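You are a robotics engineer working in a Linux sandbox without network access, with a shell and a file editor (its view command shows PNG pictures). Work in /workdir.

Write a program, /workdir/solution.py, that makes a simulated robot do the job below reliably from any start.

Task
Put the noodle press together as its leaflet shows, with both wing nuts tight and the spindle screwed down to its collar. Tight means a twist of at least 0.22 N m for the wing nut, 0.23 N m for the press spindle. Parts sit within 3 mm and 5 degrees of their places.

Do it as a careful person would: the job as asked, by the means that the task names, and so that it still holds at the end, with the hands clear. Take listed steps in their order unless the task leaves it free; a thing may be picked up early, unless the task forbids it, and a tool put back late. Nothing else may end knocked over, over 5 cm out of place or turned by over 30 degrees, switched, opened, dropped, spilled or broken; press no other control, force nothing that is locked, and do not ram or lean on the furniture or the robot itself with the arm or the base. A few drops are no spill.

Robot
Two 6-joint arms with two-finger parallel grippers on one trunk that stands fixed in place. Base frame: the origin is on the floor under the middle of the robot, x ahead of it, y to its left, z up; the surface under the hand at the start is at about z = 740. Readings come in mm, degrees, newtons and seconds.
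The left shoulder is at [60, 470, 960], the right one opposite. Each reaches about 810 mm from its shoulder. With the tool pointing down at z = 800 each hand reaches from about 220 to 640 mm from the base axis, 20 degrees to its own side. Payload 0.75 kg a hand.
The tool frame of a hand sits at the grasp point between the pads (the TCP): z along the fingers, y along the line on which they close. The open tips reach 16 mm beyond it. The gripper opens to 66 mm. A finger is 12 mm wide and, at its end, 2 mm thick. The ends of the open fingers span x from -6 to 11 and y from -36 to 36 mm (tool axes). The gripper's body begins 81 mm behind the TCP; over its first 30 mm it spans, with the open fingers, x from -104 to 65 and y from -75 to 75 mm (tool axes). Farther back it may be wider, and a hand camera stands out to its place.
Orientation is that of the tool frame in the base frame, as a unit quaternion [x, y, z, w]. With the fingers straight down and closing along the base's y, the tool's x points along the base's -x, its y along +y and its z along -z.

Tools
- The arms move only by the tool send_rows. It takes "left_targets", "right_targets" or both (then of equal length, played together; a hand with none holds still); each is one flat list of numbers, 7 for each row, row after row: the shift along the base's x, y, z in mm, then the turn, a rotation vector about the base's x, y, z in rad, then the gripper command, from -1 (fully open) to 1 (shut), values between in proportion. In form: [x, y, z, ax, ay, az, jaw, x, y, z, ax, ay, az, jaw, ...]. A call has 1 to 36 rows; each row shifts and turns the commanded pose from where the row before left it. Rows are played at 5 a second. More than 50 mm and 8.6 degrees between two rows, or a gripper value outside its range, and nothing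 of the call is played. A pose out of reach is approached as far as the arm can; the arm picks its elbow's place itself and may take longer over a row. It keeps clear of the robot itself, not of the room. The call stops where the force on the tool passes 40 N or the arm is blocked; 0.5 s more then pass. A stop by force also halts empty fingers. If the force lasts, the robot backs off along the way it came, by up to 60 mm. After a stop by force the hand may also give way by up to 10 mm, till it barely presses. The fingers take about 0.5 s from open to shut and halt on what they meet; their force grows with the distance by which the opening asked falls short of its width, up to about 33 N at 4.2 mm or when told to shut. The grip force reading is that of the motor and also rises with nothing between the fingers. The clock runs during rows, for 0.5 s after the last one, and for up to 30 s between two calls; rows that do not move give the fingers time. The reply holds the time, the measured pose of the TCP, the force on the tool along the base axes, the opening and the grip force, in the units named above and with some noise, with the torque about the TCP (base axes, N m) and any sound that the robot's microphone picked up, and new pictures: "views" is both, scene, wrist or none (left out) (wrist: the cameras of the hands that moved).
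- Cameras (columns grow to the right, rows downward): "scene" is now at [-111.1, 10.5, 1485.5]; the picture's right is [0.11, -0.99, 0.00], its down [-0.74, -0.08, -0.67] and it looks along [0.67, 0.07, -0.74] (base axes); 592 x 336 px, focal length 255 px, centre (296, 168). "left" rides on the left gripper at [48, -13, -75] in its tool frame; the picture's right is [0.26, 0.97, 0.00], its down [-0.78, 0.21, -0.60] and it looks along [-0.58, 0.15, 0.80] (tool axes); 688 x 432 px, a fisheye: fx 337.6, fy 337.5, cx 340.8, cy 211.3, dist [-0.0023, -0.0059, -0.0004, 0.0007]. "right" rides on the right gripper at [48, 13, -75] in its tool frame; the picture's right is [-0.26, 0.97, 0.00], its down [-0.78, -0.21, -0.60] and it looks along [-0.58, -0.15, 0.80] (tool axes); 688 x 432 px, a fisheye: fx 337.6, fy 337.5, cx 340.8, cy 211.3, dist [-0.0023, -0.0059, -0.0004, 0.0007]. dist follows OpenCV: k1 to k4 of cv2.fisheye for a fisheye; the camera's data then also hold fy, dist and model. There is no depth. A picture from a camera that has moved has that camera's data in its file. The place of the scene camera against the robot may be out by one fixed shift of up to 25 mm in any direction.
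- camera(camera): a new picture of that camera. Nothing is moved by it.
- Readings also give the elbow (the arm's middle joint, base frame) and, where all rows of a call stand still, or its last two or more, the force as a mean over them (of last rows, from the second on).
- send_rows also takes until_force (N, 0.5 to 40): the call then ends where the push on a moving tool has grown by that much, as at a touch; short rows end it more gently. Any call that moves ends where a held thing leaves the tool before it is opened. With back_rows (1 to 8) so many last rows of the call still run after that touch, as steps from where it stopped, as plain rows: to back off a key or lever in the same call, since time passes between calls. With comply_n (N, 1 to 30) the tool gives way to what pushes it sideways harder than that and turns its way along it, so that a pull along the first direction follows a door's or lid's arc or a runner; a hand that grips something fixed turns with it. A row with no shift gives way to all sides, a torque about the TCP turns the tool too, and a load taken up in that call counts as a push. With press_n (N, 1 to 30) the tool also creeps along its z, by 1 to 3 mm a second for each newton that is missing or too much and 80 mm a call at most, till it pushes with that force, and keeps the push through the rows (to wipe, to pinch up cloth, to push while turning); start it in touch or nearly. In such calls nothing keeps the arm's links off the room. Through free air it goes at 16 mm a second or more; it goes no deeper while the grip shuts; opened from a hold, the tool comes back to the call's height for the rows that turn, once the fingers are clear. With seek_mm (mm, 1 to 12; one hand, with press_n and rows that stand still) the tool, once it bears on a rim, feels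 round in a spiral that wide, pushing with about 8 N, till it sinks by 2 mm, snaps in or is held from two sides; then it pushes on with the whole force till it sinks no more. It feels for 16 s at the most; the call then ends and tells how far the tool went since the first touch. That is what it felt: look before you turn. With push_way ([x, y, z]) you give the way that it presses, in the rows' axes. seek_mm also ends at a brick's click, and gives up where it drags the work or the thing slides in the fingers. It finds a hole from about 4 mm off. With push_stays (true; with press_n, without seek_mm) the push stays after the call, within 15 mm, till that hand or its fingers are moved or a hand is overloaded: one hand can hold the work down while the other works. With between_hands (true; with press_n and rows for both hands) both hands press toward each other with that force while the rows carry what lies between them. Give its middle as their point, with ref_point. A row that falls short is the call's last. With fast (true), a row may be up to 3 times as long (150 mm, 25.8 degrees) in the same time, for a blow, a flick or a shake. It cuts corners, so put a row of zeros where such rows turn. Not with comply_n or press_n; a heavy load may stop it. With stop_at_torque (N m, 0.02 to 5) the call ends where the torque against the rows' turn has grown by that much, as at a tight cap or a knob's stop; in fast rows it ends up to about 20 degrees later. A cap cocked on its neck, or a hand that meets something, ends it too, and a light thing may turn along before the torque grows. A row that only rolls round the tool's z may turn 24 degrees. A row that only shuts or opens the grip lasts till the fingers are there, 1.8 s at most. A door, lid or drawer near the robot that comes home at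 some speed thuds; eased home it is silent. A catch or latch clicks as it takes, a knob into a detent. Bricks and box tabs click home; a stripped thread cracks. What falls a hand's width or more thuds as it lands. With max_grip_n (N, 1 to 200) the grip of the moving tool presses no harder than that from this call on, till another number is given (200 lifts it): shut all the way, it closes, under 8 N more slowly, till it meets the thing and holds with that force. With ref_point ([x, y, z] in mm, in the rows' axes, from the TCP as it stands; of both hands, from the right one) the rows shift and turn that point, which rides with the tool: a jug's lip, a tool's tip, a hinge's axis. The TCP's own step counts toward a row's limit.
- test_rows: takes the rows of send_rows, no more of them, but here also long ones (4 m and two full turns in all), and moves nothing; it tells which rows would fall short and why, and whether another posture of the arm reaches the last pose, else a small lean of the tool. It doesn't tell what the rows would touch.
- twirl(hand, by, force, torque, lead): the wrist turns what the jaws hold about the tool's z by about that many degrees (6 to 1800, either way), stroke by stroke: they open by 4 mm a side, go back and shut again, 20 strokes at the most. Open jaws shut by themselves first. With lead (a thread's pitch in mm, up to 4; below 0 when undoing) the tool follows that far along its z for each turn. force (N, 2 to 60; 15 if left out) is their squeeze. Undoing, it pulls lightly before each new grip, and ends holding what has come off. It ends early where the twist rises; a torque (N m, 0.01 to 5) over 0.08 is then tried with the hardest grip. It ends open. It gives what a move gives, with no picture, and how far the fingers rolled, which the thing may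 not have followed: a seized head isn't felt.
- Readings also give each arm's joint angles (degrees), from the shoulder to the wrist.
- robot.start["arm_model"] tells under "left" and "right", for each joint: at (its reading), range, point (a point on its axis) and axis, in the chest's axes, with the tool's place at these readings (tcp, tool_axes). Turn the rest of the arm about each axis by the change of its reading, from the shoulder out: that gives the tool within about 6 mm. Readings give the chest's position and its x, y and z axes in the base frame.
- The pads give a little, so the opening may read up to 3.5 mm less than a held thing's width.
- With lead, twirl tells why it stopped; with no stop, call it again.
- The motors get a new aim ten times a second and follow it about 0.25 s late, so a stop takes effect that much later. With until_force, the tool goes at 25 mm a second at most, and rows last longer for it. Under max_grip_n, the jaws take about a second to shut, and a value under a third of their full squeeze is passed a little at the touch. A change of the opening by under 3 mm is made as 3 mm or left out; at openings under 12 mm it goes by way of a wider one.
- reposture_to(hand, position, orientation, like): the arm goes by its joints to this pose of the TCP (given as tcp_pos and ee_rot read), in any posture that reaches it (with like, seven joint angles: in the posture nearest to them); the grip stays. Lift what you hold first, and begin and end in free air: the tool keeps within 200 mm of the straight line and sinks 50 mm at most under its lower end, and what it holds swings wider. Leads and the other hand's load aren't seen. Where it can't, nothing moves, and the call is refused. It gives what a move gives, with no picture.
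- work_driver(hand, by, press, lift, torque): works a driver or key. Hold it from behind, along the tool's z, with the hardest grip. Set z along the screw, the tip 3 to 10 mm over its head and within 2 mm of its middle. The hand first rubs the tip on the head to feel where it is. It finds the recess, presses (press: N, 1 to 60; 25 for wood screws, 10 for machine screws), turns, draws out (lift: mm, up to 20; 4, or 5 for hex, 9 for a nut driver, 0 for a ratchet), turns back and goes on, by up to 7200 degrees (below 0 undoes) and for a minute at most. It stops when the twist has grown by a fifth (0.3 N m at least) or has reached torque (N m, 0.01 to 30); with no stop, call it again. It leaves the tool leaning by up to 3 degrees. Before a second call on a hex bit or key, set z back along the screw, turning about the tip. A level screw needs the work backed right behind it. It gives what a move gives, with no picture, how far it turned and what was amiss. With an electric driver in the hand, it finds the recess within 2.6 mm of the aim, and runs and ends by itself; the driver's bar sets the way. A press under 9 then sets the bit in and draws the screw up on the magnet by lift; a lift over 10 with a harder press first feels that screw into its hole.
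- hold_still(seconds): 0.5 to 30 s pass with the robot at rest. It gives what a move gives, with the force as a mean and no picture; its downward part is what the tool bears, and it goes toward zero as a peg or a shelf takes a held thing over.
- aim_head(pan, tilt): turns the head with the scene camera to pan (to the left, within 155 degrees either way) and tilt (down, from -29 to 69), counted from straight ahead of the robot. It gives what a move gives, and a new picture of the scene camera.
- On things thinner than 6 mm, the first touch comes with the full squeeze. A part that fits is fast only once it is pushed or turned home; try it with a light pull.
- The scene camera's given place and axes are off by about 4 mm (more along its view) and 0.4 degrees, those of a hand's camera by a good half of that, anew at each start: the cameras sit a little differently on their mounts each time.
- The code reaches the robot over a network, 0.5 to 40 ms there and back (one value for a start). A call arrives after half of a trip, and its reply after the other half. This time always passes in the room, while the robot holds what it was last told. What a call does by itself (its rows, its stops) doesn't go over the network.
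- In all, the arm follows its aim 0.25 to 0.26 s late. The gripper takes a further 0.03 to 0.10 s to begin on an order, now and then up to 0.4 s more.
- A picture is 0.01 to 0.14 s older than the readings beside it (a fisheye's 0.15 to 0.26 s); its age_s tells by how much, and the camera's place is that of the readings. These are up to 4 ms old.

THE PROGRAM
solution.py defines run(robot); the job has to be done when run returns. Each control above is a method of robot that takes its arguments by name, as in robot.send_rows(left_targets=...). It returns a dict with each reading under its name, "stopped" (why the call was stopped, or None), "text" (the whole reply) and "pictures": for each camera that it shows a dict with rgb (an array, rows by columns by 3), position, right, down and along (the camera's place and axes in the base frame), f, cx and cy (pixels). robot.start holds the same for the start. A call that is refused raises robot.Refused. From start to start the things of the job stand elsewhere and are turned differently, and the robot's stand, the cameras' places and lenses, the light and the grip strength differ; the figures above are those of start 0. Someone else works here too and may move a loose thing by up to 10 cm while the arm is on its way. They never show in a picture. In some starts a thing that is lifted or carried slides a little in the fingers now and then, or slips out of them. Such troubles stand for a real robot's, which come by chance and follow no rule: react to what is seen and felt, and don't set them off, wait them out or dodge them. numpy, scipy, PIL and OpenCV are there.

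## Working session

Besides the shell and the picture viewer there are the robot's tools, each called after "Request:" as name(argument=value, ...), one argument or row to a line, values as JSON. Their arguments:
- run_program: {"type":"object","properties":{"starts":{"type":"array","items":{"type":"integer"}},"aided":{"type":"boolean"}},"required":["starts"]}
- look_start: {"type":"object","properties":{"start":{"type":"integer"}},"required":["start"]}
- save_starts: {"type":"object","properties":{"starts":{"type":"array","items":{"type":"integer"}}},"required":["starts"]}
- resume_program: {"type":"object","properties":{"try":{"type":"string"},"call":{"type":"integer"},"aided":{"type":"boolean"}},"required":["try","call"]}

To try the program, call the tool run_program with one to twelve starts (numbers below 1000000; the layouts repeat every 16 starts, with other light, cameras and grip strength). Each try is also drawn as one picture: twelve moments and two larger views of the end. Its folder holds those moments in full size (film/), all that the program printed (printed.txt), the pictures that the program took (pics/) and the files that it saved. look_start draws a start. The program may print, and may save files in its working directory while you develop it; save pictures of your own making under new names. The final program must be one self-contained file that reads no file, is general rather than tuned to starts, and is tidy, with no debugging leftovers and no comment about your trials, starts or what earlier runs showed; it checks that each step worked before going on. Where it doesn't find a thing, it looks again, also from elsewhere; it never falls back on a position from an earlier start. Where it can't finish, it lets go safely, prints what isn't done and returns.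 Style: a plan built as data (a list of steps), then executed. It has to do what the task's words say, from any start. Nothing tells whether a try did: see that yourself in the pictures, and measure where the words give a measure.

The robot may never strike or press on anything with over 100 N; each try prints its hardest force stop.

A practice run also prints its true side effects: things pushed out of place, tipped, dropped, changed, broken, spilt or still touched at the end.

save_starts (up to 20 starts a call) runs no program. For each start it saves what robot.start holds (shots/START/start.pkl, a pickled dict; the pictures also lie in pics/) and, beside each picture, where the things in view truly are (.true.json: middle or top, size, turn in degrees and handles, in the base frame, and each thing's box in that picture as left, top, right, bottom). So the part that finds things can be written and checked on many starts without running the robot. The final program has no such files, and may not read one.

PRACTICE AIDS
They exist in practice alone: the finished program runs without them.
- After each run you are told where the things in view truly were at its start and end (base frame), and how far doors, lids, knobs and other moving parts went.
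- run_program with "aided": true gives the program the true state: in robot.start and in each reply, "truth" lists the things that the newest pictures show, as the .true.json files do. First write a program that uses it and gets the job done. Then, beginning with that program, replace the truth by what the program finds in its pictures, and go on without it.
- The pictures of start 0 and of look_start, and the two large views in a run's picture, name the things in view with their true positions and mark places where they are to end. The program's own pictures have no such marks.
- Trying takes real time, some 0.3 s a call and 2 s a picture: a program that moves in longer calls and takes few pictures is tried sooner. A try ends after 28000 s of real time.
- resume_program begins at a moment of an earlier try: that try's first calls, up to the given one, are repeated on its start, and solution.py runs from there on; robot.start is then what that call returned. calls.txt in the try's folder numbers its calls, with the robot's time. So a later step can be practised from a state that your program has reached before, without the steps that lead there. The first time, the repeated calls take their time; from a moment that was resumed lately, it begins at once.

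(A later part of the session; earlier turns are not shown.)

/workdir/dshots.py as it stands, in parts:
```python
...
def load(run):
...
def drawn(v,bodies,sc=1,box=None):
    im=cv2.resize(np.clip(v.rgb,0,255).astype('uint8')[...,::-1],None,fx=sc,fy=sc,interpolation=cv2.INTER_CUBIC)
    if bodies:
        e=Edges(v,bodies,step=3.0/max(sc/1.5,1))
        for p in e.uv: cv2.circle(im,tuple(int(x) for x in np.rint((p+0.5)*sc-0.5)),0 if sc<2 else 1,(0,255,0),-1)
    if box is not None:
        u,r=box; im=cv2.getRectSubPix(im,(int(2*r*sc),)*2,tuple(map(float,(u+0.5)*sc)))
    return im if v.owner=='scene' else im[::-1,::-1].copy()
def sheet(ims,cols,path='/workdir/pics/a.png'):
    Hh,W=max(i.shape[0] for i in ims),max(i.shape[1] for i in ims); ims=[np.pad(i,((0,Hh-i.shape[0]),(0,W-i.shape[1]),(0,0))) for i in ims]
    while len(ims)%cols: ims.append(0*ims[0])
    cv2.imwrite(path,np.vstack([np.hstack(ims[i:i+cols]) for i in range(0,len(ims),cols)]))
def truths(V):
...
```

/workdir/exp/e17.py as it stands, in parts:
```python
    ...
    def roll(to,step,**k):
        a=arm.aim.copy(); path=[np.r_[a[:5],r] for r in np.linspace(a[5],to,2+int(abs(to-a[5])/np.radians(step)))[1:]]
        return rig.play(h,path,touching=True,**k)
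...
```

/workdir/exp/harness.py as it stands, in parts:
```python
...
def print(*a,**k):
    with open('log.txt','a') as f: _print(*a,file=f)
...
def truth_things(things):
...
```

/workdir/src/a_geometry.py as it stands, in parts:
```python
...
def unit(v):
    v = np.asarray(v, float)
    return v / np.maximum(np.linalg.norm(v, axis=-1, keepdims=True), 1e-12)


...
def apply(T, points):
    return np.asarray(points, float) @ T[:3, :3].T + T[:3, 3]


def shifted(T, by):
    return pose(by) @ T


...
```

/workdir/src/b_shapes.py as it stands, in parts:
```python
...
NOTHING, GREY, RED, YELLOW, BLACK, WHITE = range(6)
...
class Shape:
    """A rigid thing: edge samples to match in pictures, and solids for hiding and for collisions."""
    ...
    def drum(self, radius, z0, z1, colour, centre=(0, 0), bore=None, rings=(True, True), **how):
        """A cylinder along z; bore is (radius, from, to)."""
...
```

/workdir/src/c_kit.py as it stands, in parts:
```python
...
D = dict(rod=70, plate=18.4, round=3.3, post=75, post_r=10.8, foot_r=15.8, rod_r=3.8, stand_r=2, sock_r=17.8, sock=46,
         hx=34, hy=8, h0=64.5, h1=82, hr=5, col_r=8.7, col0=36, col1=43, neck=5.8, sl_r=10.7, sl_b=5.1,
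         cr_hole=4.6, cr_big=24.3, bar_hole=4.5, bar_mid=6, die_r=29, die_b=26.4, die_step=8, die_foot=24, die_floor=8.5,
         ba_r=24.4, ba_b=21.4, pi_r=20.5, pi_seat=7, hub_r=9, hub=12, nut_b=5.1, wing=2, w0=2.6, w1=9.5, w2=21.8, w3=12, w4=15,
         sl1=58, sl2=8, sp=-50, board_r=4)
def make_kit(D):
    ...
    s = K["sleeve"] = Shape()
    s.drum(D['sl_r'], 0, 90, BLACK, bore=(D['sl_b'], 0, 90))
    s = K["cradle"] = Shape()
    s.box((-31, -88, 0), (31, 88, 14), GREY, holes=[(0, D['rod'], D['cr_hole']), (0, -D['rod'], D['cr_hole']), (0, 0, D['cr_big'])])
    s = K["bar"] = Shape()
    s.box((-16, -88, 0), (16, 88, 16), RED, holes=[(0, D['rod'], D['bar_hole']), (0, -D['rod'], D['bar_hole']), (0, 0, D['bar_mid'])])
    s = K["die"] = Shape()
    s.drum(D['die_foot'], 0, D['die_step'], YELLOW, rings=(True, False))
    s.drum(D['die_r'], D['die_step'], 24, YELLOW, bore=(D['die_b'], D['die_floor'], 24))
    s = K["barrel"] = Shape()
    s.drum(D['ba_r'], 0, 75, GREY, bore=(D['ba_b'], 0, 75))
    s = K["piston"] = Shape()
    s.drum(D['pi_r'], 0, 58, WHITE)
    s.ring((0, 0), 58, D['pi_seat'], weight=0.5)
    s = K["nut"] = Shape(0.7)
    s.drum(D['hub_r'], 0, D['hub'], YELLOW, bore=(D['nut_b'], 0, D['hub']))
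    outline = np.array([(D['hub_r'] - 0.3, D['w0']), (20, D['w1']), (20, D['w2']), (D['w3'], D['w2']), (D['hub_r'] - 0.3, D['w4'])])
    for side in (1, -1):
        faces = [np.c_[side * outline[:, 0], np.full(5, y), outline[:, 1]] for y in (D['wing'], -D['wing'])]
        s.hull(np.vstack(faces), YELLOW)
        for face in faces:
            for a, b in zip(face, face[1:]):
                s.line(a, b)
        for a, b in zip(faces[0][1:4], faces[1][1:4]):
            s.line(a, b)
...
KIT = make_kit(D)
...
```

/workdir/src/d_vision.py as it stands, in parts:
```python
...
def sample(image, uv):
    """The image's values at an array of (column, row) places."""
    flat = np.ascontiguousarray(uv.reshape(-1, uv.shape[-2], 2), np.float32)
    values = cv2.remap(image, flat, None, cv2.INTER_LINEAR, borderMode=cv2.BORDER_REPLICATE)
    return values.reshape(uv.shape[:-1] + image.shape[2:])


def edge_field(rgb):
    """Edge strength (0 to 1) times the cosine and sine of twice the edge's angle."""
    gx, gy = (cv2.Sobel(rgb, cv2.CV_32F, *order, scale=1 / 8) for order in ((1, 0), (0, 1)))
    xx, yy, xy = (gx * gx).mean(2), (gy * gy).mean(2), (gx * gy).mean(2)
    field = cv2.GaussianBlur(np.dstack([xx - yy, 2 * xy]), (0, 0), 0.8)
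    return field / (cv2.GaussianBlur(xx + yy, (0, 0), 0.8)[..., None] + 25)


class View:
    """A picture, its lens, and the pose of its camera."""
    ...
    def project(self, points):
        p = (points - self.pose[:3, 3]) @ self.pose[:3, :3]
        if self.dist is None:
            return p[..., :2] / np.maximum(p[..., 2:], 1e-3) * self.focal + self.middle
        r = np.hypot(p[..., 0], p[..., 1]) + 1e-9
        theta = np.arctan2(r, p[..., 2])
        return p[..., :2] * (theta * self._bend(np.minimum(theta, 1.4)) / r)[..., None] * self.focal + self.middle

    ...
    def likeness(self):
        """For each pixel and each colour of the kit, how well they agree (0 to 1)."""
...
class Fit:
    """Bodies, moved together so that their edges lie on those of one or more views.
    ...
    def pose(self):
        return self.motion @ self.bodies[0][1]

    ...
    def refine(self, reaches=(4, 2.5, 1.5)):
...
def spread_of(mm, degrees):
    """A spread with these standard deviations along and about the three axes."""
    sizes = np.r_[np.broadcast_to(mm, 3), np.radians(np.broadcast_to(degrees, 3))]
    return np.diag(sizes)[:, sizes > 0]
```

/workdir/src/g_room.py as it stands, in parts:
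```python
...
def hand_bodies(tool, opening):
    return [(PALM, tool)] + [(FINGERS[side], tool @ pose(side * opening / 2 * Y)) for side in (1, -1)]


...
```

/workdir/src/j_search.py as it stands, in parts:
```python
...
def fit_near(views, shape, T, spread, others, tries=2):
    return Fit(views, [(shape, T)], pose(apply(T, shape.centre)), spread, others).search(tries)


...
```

View /workdir/pics/a.png

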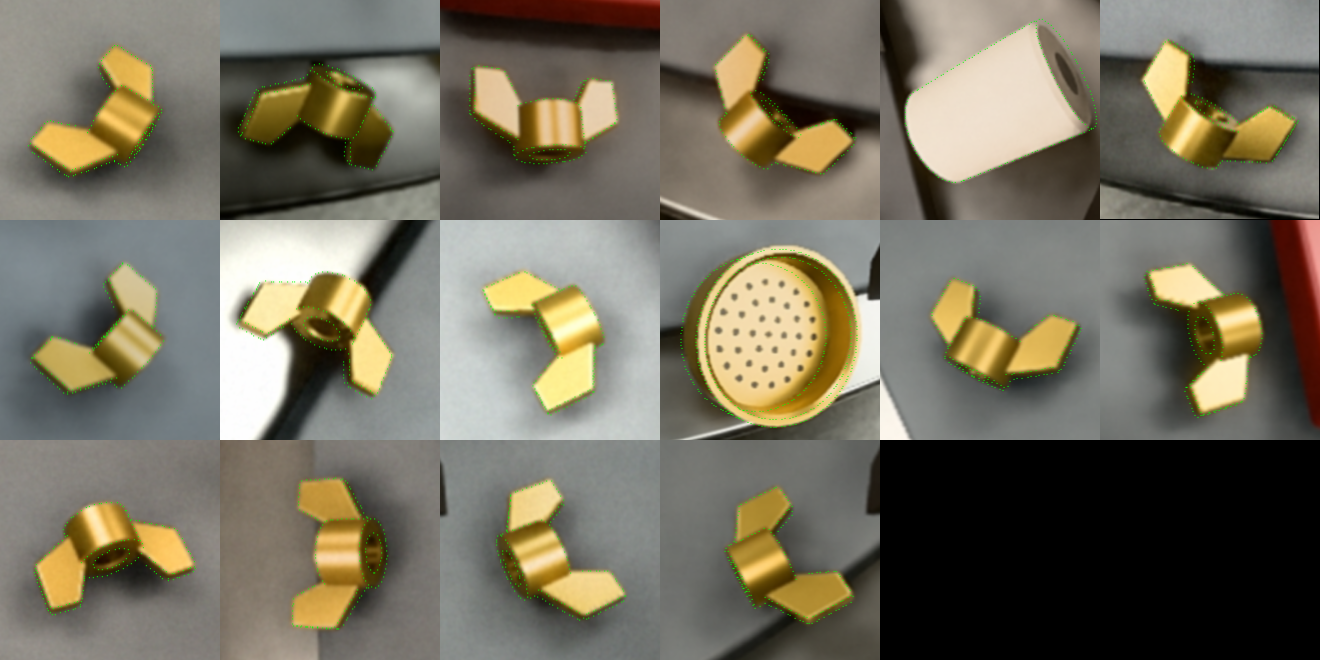

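```bash
cd /workdir && python3 - <<'E'
p='/workdir/src/c_kit.py'; s=open(p).read()
s=s.replace("sl1=58,","tip=20, hub0=0, die_fb=25, die_top=24, pi_c=2, pi_cr=18.5, sl1=58,")
s=s.replace("(20, D['w1']), (20, D['w2'])","(D['tip'], D['w1']), (D['tip'], D['w2'])")
s=s.replace("s.drum(D['hub_r'], 0, D['hub'], YELLOW, bore=(D['nut_b'], 0, D['hub']))","s.drum(D['hub_r'], D['hub0'], D['hub'], YELLOW, bore=(D['nut_b'], D['hub0'], D['hub']))")
s=s.replace("""    s.drum(D['pi_r'], 0, 58, WHITE)
""","""    s.drum(D['pi_r'], 0, 58 - D['pi_c'], WHITE)
    s.drum(D['pi_cr'], 58 - D['pi_c'], 58, WHITE, rings=(False, True), weight=0.5)
""")
s=s.replace("s.drum(D['die_r'], D['die_step'], 24, YELLOW, bore=(D['die_b'], D['die_floor'], 24))","s.drum(D['die_r'], D['die_step'], D['die_top'], YELLOW, bore=(D['die_b'], D['die_floor'], D['die_top']))")
open(p,'w').write(s)
E
cat >> dshots.py <<'E'
import json
def run_views(run):
    """(call, view with the read pose, reply) for each picture of a run"""
    L=pickle.load(open('/workdir/runs/%s/log.pkl'%run,'rb')); files=[f for f in sorted(glob.glob('/workdir/runs/%s/pics/*.png'%run)) if '/000_' not in f]; metas=[json.load(open(f[:-3]+'json')) for f in files]; out=[]
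    for n,nm,a,r in L:
        for h,p in r.get('pictures',{}).items():
            k=min(range(len(files)),key=lambda k:np.abs(np.array(metas[k]['position'])-p['position']).sum())
            v=View(dict(p,rgb=cv2.imread(files[k])[...,::-1])); v.owner=h; v.truth=r.get('truth',[])
            v.blockers=[(sh,T,4) for sh,T in hand_bodies(pose(r[h+'_tcp_pos'],Rotation.from_quat(r[h+'_ee_rot']).as_matrix()),r[h+'_gripper_width'])[1:]] if h!='scene' else []
            out.append((n,v,r))
    return out
E
cat > t2.py <<'E'
exec(open('/workdir/dshots.py').read())
sets={'die':[],'piston':[],'nut':[]}
for n,v,r in run_views('026_start4'):
    for name,calls in (('die',(39,41,53,56,59,63,76,80)),('piston',(90,92))):
        if n in calls and name in truth_things(v.truth):
            T=truth_things(v.truth)[name][1]; f=fit_near([v],KIT[name],T,spread_of(14,3),[],5); print(n,name,'%.2f %.0f'%(f.share,f.expected))
            if f.share>0.3: sets[name].append(([v.raw] if 0 else [v],f.pose,None))
for st,k,name,T in pickle.load(open('close.pkl','rb')):
    V=load('028_start'+st); tt,nuts,B,floor=truths(V); c=apply(T,KIT[name].centre)
    z=min(nuts,key=lambda t:np.linalg.norm(t['centre']-c))['centre'][2] if name=='nut' else None
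    sets[name].append((V[k:k+2],T,z))
ims=[]
for name in ('die','piston'):
    for vs,T,_ in sets[name]:
        v=vs[0]; sh=KIT[name]; c=apply(T,sh.centre); r=(sh.radius+4)*337/np.linalg.norm(v.pose[:3,3]-c); ims.append(drawn(v,[(sh,T)],140/r,(v.project(c),r)))
sheet(ims,5)
def total(name,DD,update=False):
    sh=make_kit(DD)[name]; t=0; dz=[]
    for i,(vs,T,z) in enumerate(sets[name]):
        f=Fit(vs,[(sh,T)],pose(apply(T,sh.centre)),spread_of(2,2)).refine((2,1.5,1.2)); t+=f.share
        if z: dz.append(apply(f.pose,(0,0,11))[2]-z)
        if update: sets[name][i]=(vs,f.pose,z)
    return t/len(sets[name]),np.mean(dz) if dz else 0
for name,keys in (('die',['die_b','die_floor','die_foot','die_step']),('piston',['pi_c','pi_cr','pi_seat']),('nut',['hub_r','hub','hub0','nut_b','wing','w0','w1','w2','w3','w4','tip'])):
    for step in (1.0,0.5,0.25):
        best=total(name,D,True)[0]
        for k in keys:
            for d in (step,-step):
                for _ in range(4):
                    s,dz=total(name,dict(D,**{k:D[k]+d}))
                    if s<=best+0.001: break
                    D[k]+=d; best=total(name,D,True)[0]
        print(name,total(name,D),{k:round(D[k],2) for k in keys},flush=True)
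E
rm pics/a.png; time python3 t2.py
```

```text
39 die 0.44 295
41 die 0.53 451
53 die 0.46 416
56 die 0.35 215
59 die 0.35 213
63 die 0.49 424
76 die 0.54 286
80 die 0.52 310
90 piston 0.62 204
92 piston 0.63 248
die (np.float64(0.4810671140161424), 0) {'die_b': 26.4, 'die_floor': 8.5, 'die_foot': 21.0, 'die_step': 8}
die (np.float64(0.5087263516545483), 0) {'die_b': 26.9, 'die_floor': 8.5, 'die_foot': 22.0, 'die_step': 8}
die (np.float64(0.509019405980926), 0) {'die_b': 26.9, 'die_floor': 8.5, 'die_foot': 22.0, 'die_step': 8}
piston (np.float64(0.6682968655826697), 0) {'pi_c': 2, 'pi_cr': 19.5, 'pi_seat': 8.0}
piston (np.float64(0.6681182150632105), 0) {'pi_c': 2, 'pi_cr': 19.5, 'pi_seat': 8.0}
piston (np.float64(0.6908981439713769), 0) {'pi_c': 1.75, 'pi_cr': 19.75, 'pi_seat': 7.75}
nut (np.float64(0.49446898912504206), np.float64(-2.3795293762308836)) {'hub_r': 9, 'hub': 12, 'hub0': 0, 'nut_b': 5.1, 'wing': 2, 'w0': 3.6, 'w1': 9.5, 'w2': 21.8, 'w3': 12, 'w4': 15, 'tip': 20}
nut (np.float64(0.5057901092252196), np.float64(-2.2910617778401923)) {'hub_r': 9, 'hub': 12, 'hub0': 0.5, 'nut_b': 5.1, 'wing': 2, 'w0': 3.6, 'w1': 9.5, 'w2': 21.8, 'w3': 12, 'w4': 15, 'tip': 19.5}
nut (np.float64(0.5188643592379864), np.float64(-2.3699751503078965)) {'hub_r': 9, 'hub': 12.25, 'hub0': 0.5, 'nut_b': 5.1, 'wing': 2, 'w0': 3.6, 'w1': 9.5, 'w2': 22.05, 'w3': 12, 'w4': 15, 'tip': 19.75}
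real	0m32.550s
user	0m33.414s
sys	0m0.733s
```

View /workdir/pics/a.png

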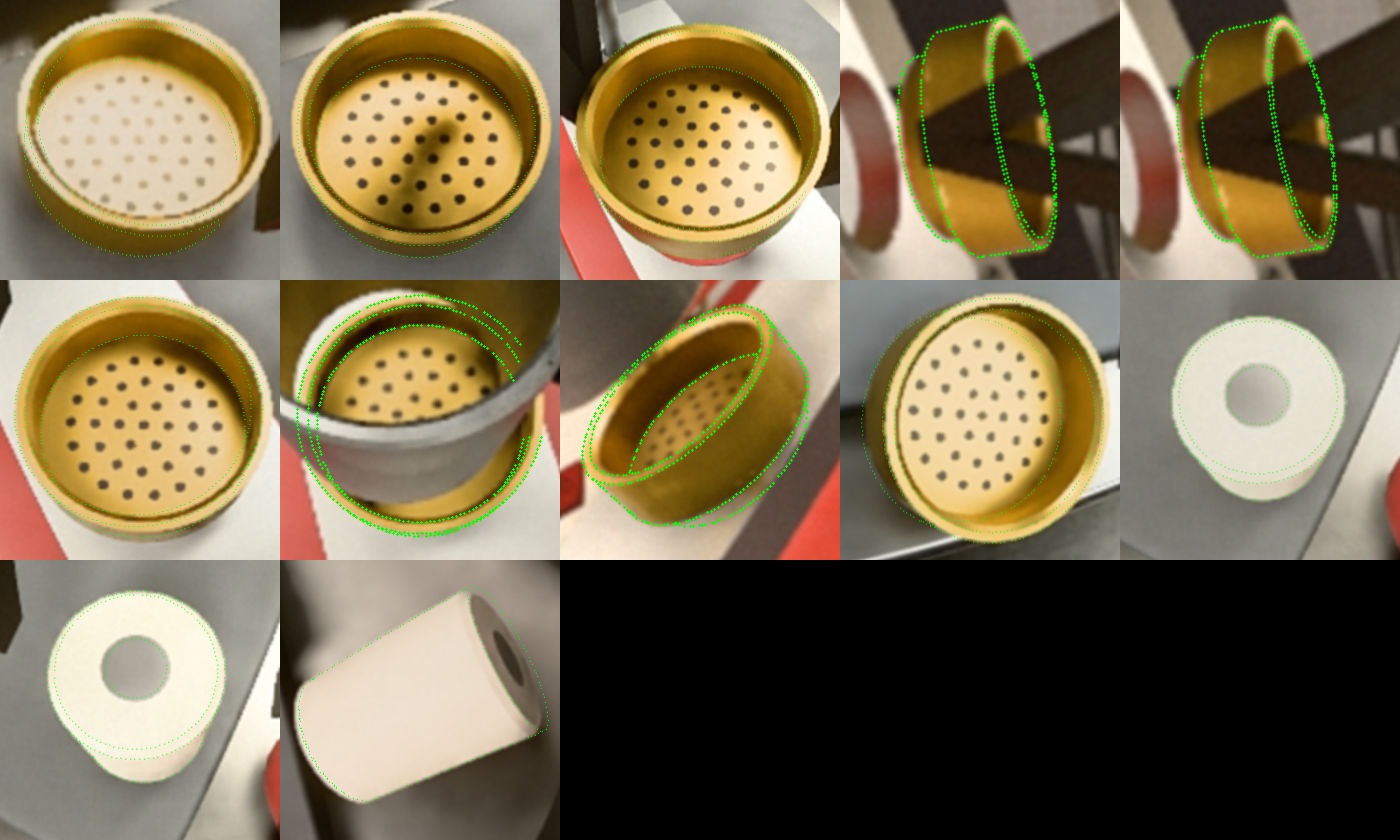

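```bash
cd /workdir && python3 - <<'E'
s=open('/workdir/t2.py').read()
s=s[:s.index('ims=[]')]+'''
print({t['name']:t['size'] for t in v.truth if 'size' in t})
def total(name,DD,show=False):
    sh=make_kit(DD)[name]; t=[]; ims=[]
    for i,(vs,T,z) in enumerate(sets[name]):
        if name=='die' and i==6: continue
        f=fit_near(vs,sh,T,spread_of(3,2),[],3); t.append(f.share)
        if show: v=vs[0]; c=apply(T,sh.centre); r=(sh.radius+2)*337/np.linalg.norm(v.pose[:3,3]-c); ims.append(drawn(v,[(sh,f.pose)],170/r,(v.project(c),r)))
    return ims if show else np.mean(t)
R=[]
for b in (24.5,25,25.5,26):
    for fl in (8,9,10,11):
        R.append((total('die',dict(D,die_b=b,die_floor=fl,die_foot=22.5)),b,fl))
    print(np.round([r[0] for r in R[-4:]],3).tolist(),b,flush=True)
_,D['die_b'],D['die_floor']=max(R)
R=[(round(total('die',dict(D,die_foot=f,die_step=s)),3),f,s) for f in (21,22,23,24) for s in (7,8,9)]; print(sorted(R)[-4:]); _,D['die_foot'],D['die_step']=max(R)
sheet(total('die',D,True),4)
'''
open('/workdir/t3.py','w').write(s)
E
rm pics/a.png; time python3 t3.py | tail -7
```

```text
92 piston 0.63 248
{'cradle plate': [176.0, 62.0, 14.0], 'noodle die': [58.0, 58.0, 24.0], 'press barrel': [49.0, 49.0, 75.0], 'piston': [41.0, 41.0, 58.0], 'spacer sleeve': [21.0, 22.0, 90.0], 'cross bar': [176.0, 32.0, 16.0], 'wing nut': [40.0, 18.0, 22.0], 'press spindle': [68.0, 22.0, 82.0], 'press base': [210.0, 120.0, 210.0], 'noodle press board': [740.0, 340.0, 12.0], 'drying stand': [150.0, 70.0, 46.0], 'noodle press leaflet': [420.0, 193.0, 265.0]}
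[0.361, 0.391, 0.399, 0.407] 24.5
[0.375, 0.409, 0.425, 0.434] 25
[0.393, 0.441, 0.455, 0.462] 25.5
[0.405, 0.462, 0.457, 0.466] 26
[(np.float64(0.458), 22, 9), (np.float64(0.462), 21, 8), (np.float64(0.463), 23, 8), (np.float64(0.467), 22, 8)]
real	0m19.905s
user	0m36.718s
sys	0m0.648s
```

View /workdir/pics/a.png

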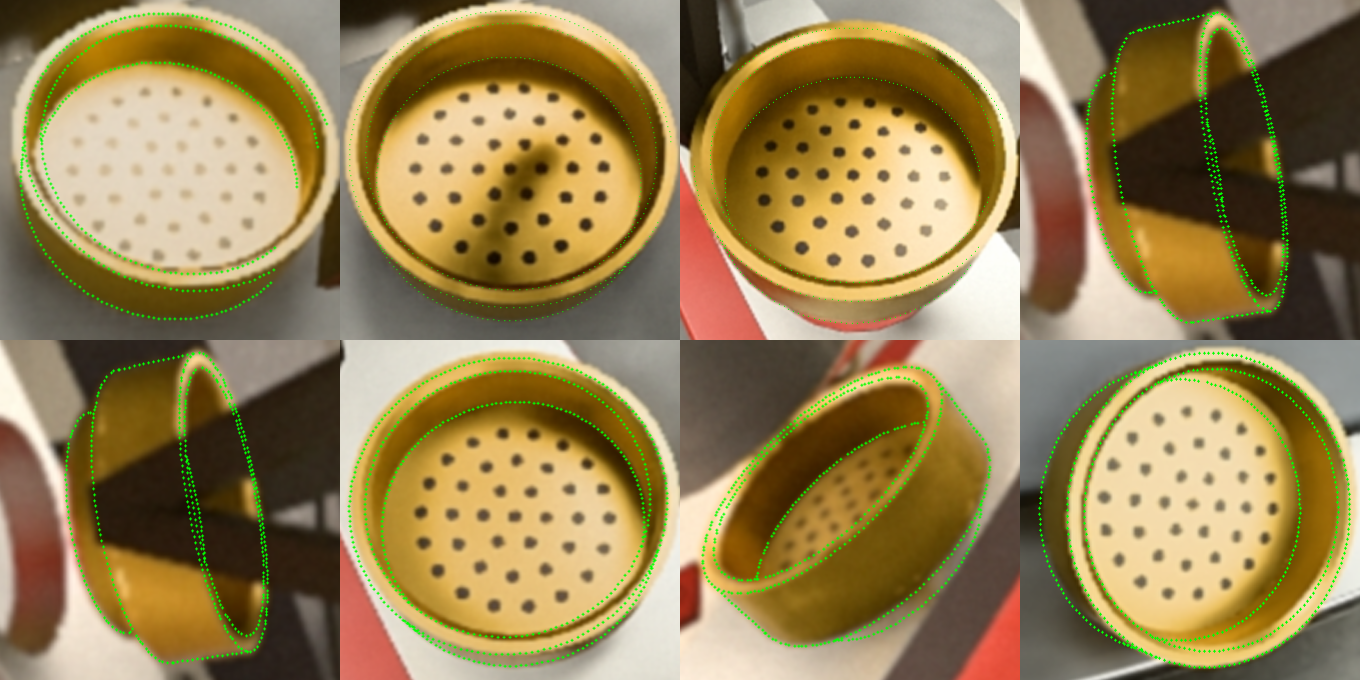

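```bash
cd /workdir && python3 - <<'E'
s=open('/workdir/t2.py').read()
s=s[:s.index('ims=[]')]+'''
o=Shape(); o.drum(22.5,0,8,GREY,rings=(True,False)); o.drum(29,8,24,GREY)
RR,ZZ=np.arange(20,31,0.25),np.arange(-1,26,0.5); heat=np.zeros((len(ZZ),len(RR))); cnt=heat.copy()+1e-6; ims=[]
for i,(vs,T,z) in enumerate(sets['die']):
    if i==6: continue
    for v in vs: v.likeness()[...,GREY]=1
    eye=vs[0].pose[:3,3]; c=apply(T,o.centre); T=shifted(T,0.03*(eye-c))
    f=fit_near(vs,o,T,spread_of(2,1.5),[],4); print(i,'%.2f'%f.share,np.linalg.norm(apply(f.pose,o.centre)-eye)/np.linalg.norm(c-eye))
    v=vs[0]; r=(o.radius+2)*337/np.linalg.norm(eye-c); ims.append(drawn(v,[(o,f.pose)],120/r,(v.project(c),r)))
    E=edge_field(v.rgb); a=np.linspace(0,2*np.pi,120,endpoint=False); occ=make_kit(dict(D,die_b=26.5,die_r=28,die_floor=7,die_foot=21,die_top=23))['die']
    for iz,z in enumerate(ZZ):
        for ir,rr in enumerate(RR):
            P=apply(f.pose,np.c_[rr*np.cos(a),rr*np.sin(a),0*a+z]); uv=v.project(P); t=unit(np.roll(uv,-1,0)-np.roll(uv,1,0)); nx,ny=t[:,1],-t[:,0]
            g=sample(np.dstack([cv2.Sobel(v.rgb.mean(2),5,1,0),cv2.Sobel(v.rgb.mean(2),5,0,1)]) if 'g' not in v._cache else v._cache['g'],uv[None])[0] if 0 else None
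            if 'g' not in v._cache: v._cache['g']=np.dstack([cv2.Sobel(v.rgb.mean(2),5,1,0),cv2.Sobel(v.rgb.mean(2),5,0,1)])
            g=sample(v._cache['g'],uv[None])[0]; heat[iz,ir]+=np.sqrt(np.abs(g[:,0]*nx+g[:,1]*ny)).mean()
h=((heat-heat.min())/np.ptp(heat)*255).astype('uint8')[::-1]; ims.append(cv2.resize(cv2.applyColorMap(h,cv2.COLORMAP_JET),(220,270),interpolation=0)); sheet(ims,5)
from scipy.ndimage import maximum_filter
for iz,ir in zip(*np.nonzero((maximum_filter(heat,5)==heat)&(heat>np.percentile(heat,60)))): print('r',RR[ir],'z',ZZ[iz],round(heat[iz,ir],1))
'''
open('/workdir/t3.py','w').write(s)
E
rm pics/a.png; time python3 t3.py | tail -22
```

```text
0 0.81 0.958829125333519
1 0.85 0.9661686233777599
2 0.86 0.9921944628437755
3 0.49 0.9799017363488203
4 0.49 0.9791516156697249
5 0.87 0.9719974558597078
7 0.71 0.9972260023628126
8 0.56 0.9945365454388666
r 25.25 z -1.0 53.3
r 27.25 z -1.0 53.3
r 22.5 z 0.0 60.0
r 24.75 z 1.5 59.7
r 28.5 z 4.0 56.0
r 23.5 z 4.5 56.3
r 26.75 z 6.5 56.6
r 29.0 z 8.0 57.2
r 24.75 z 11.5 58.6
r 29.5 z 17.0 55.7
r 26.25 z 21.5 82.6
r 25.5 z 22.5 90.2
r 26.75 z 24.0 96.2
r 29.0 z 24.0 102.7
real	0m6.983s
user	0m9.138s
sys	0m0.576s
```

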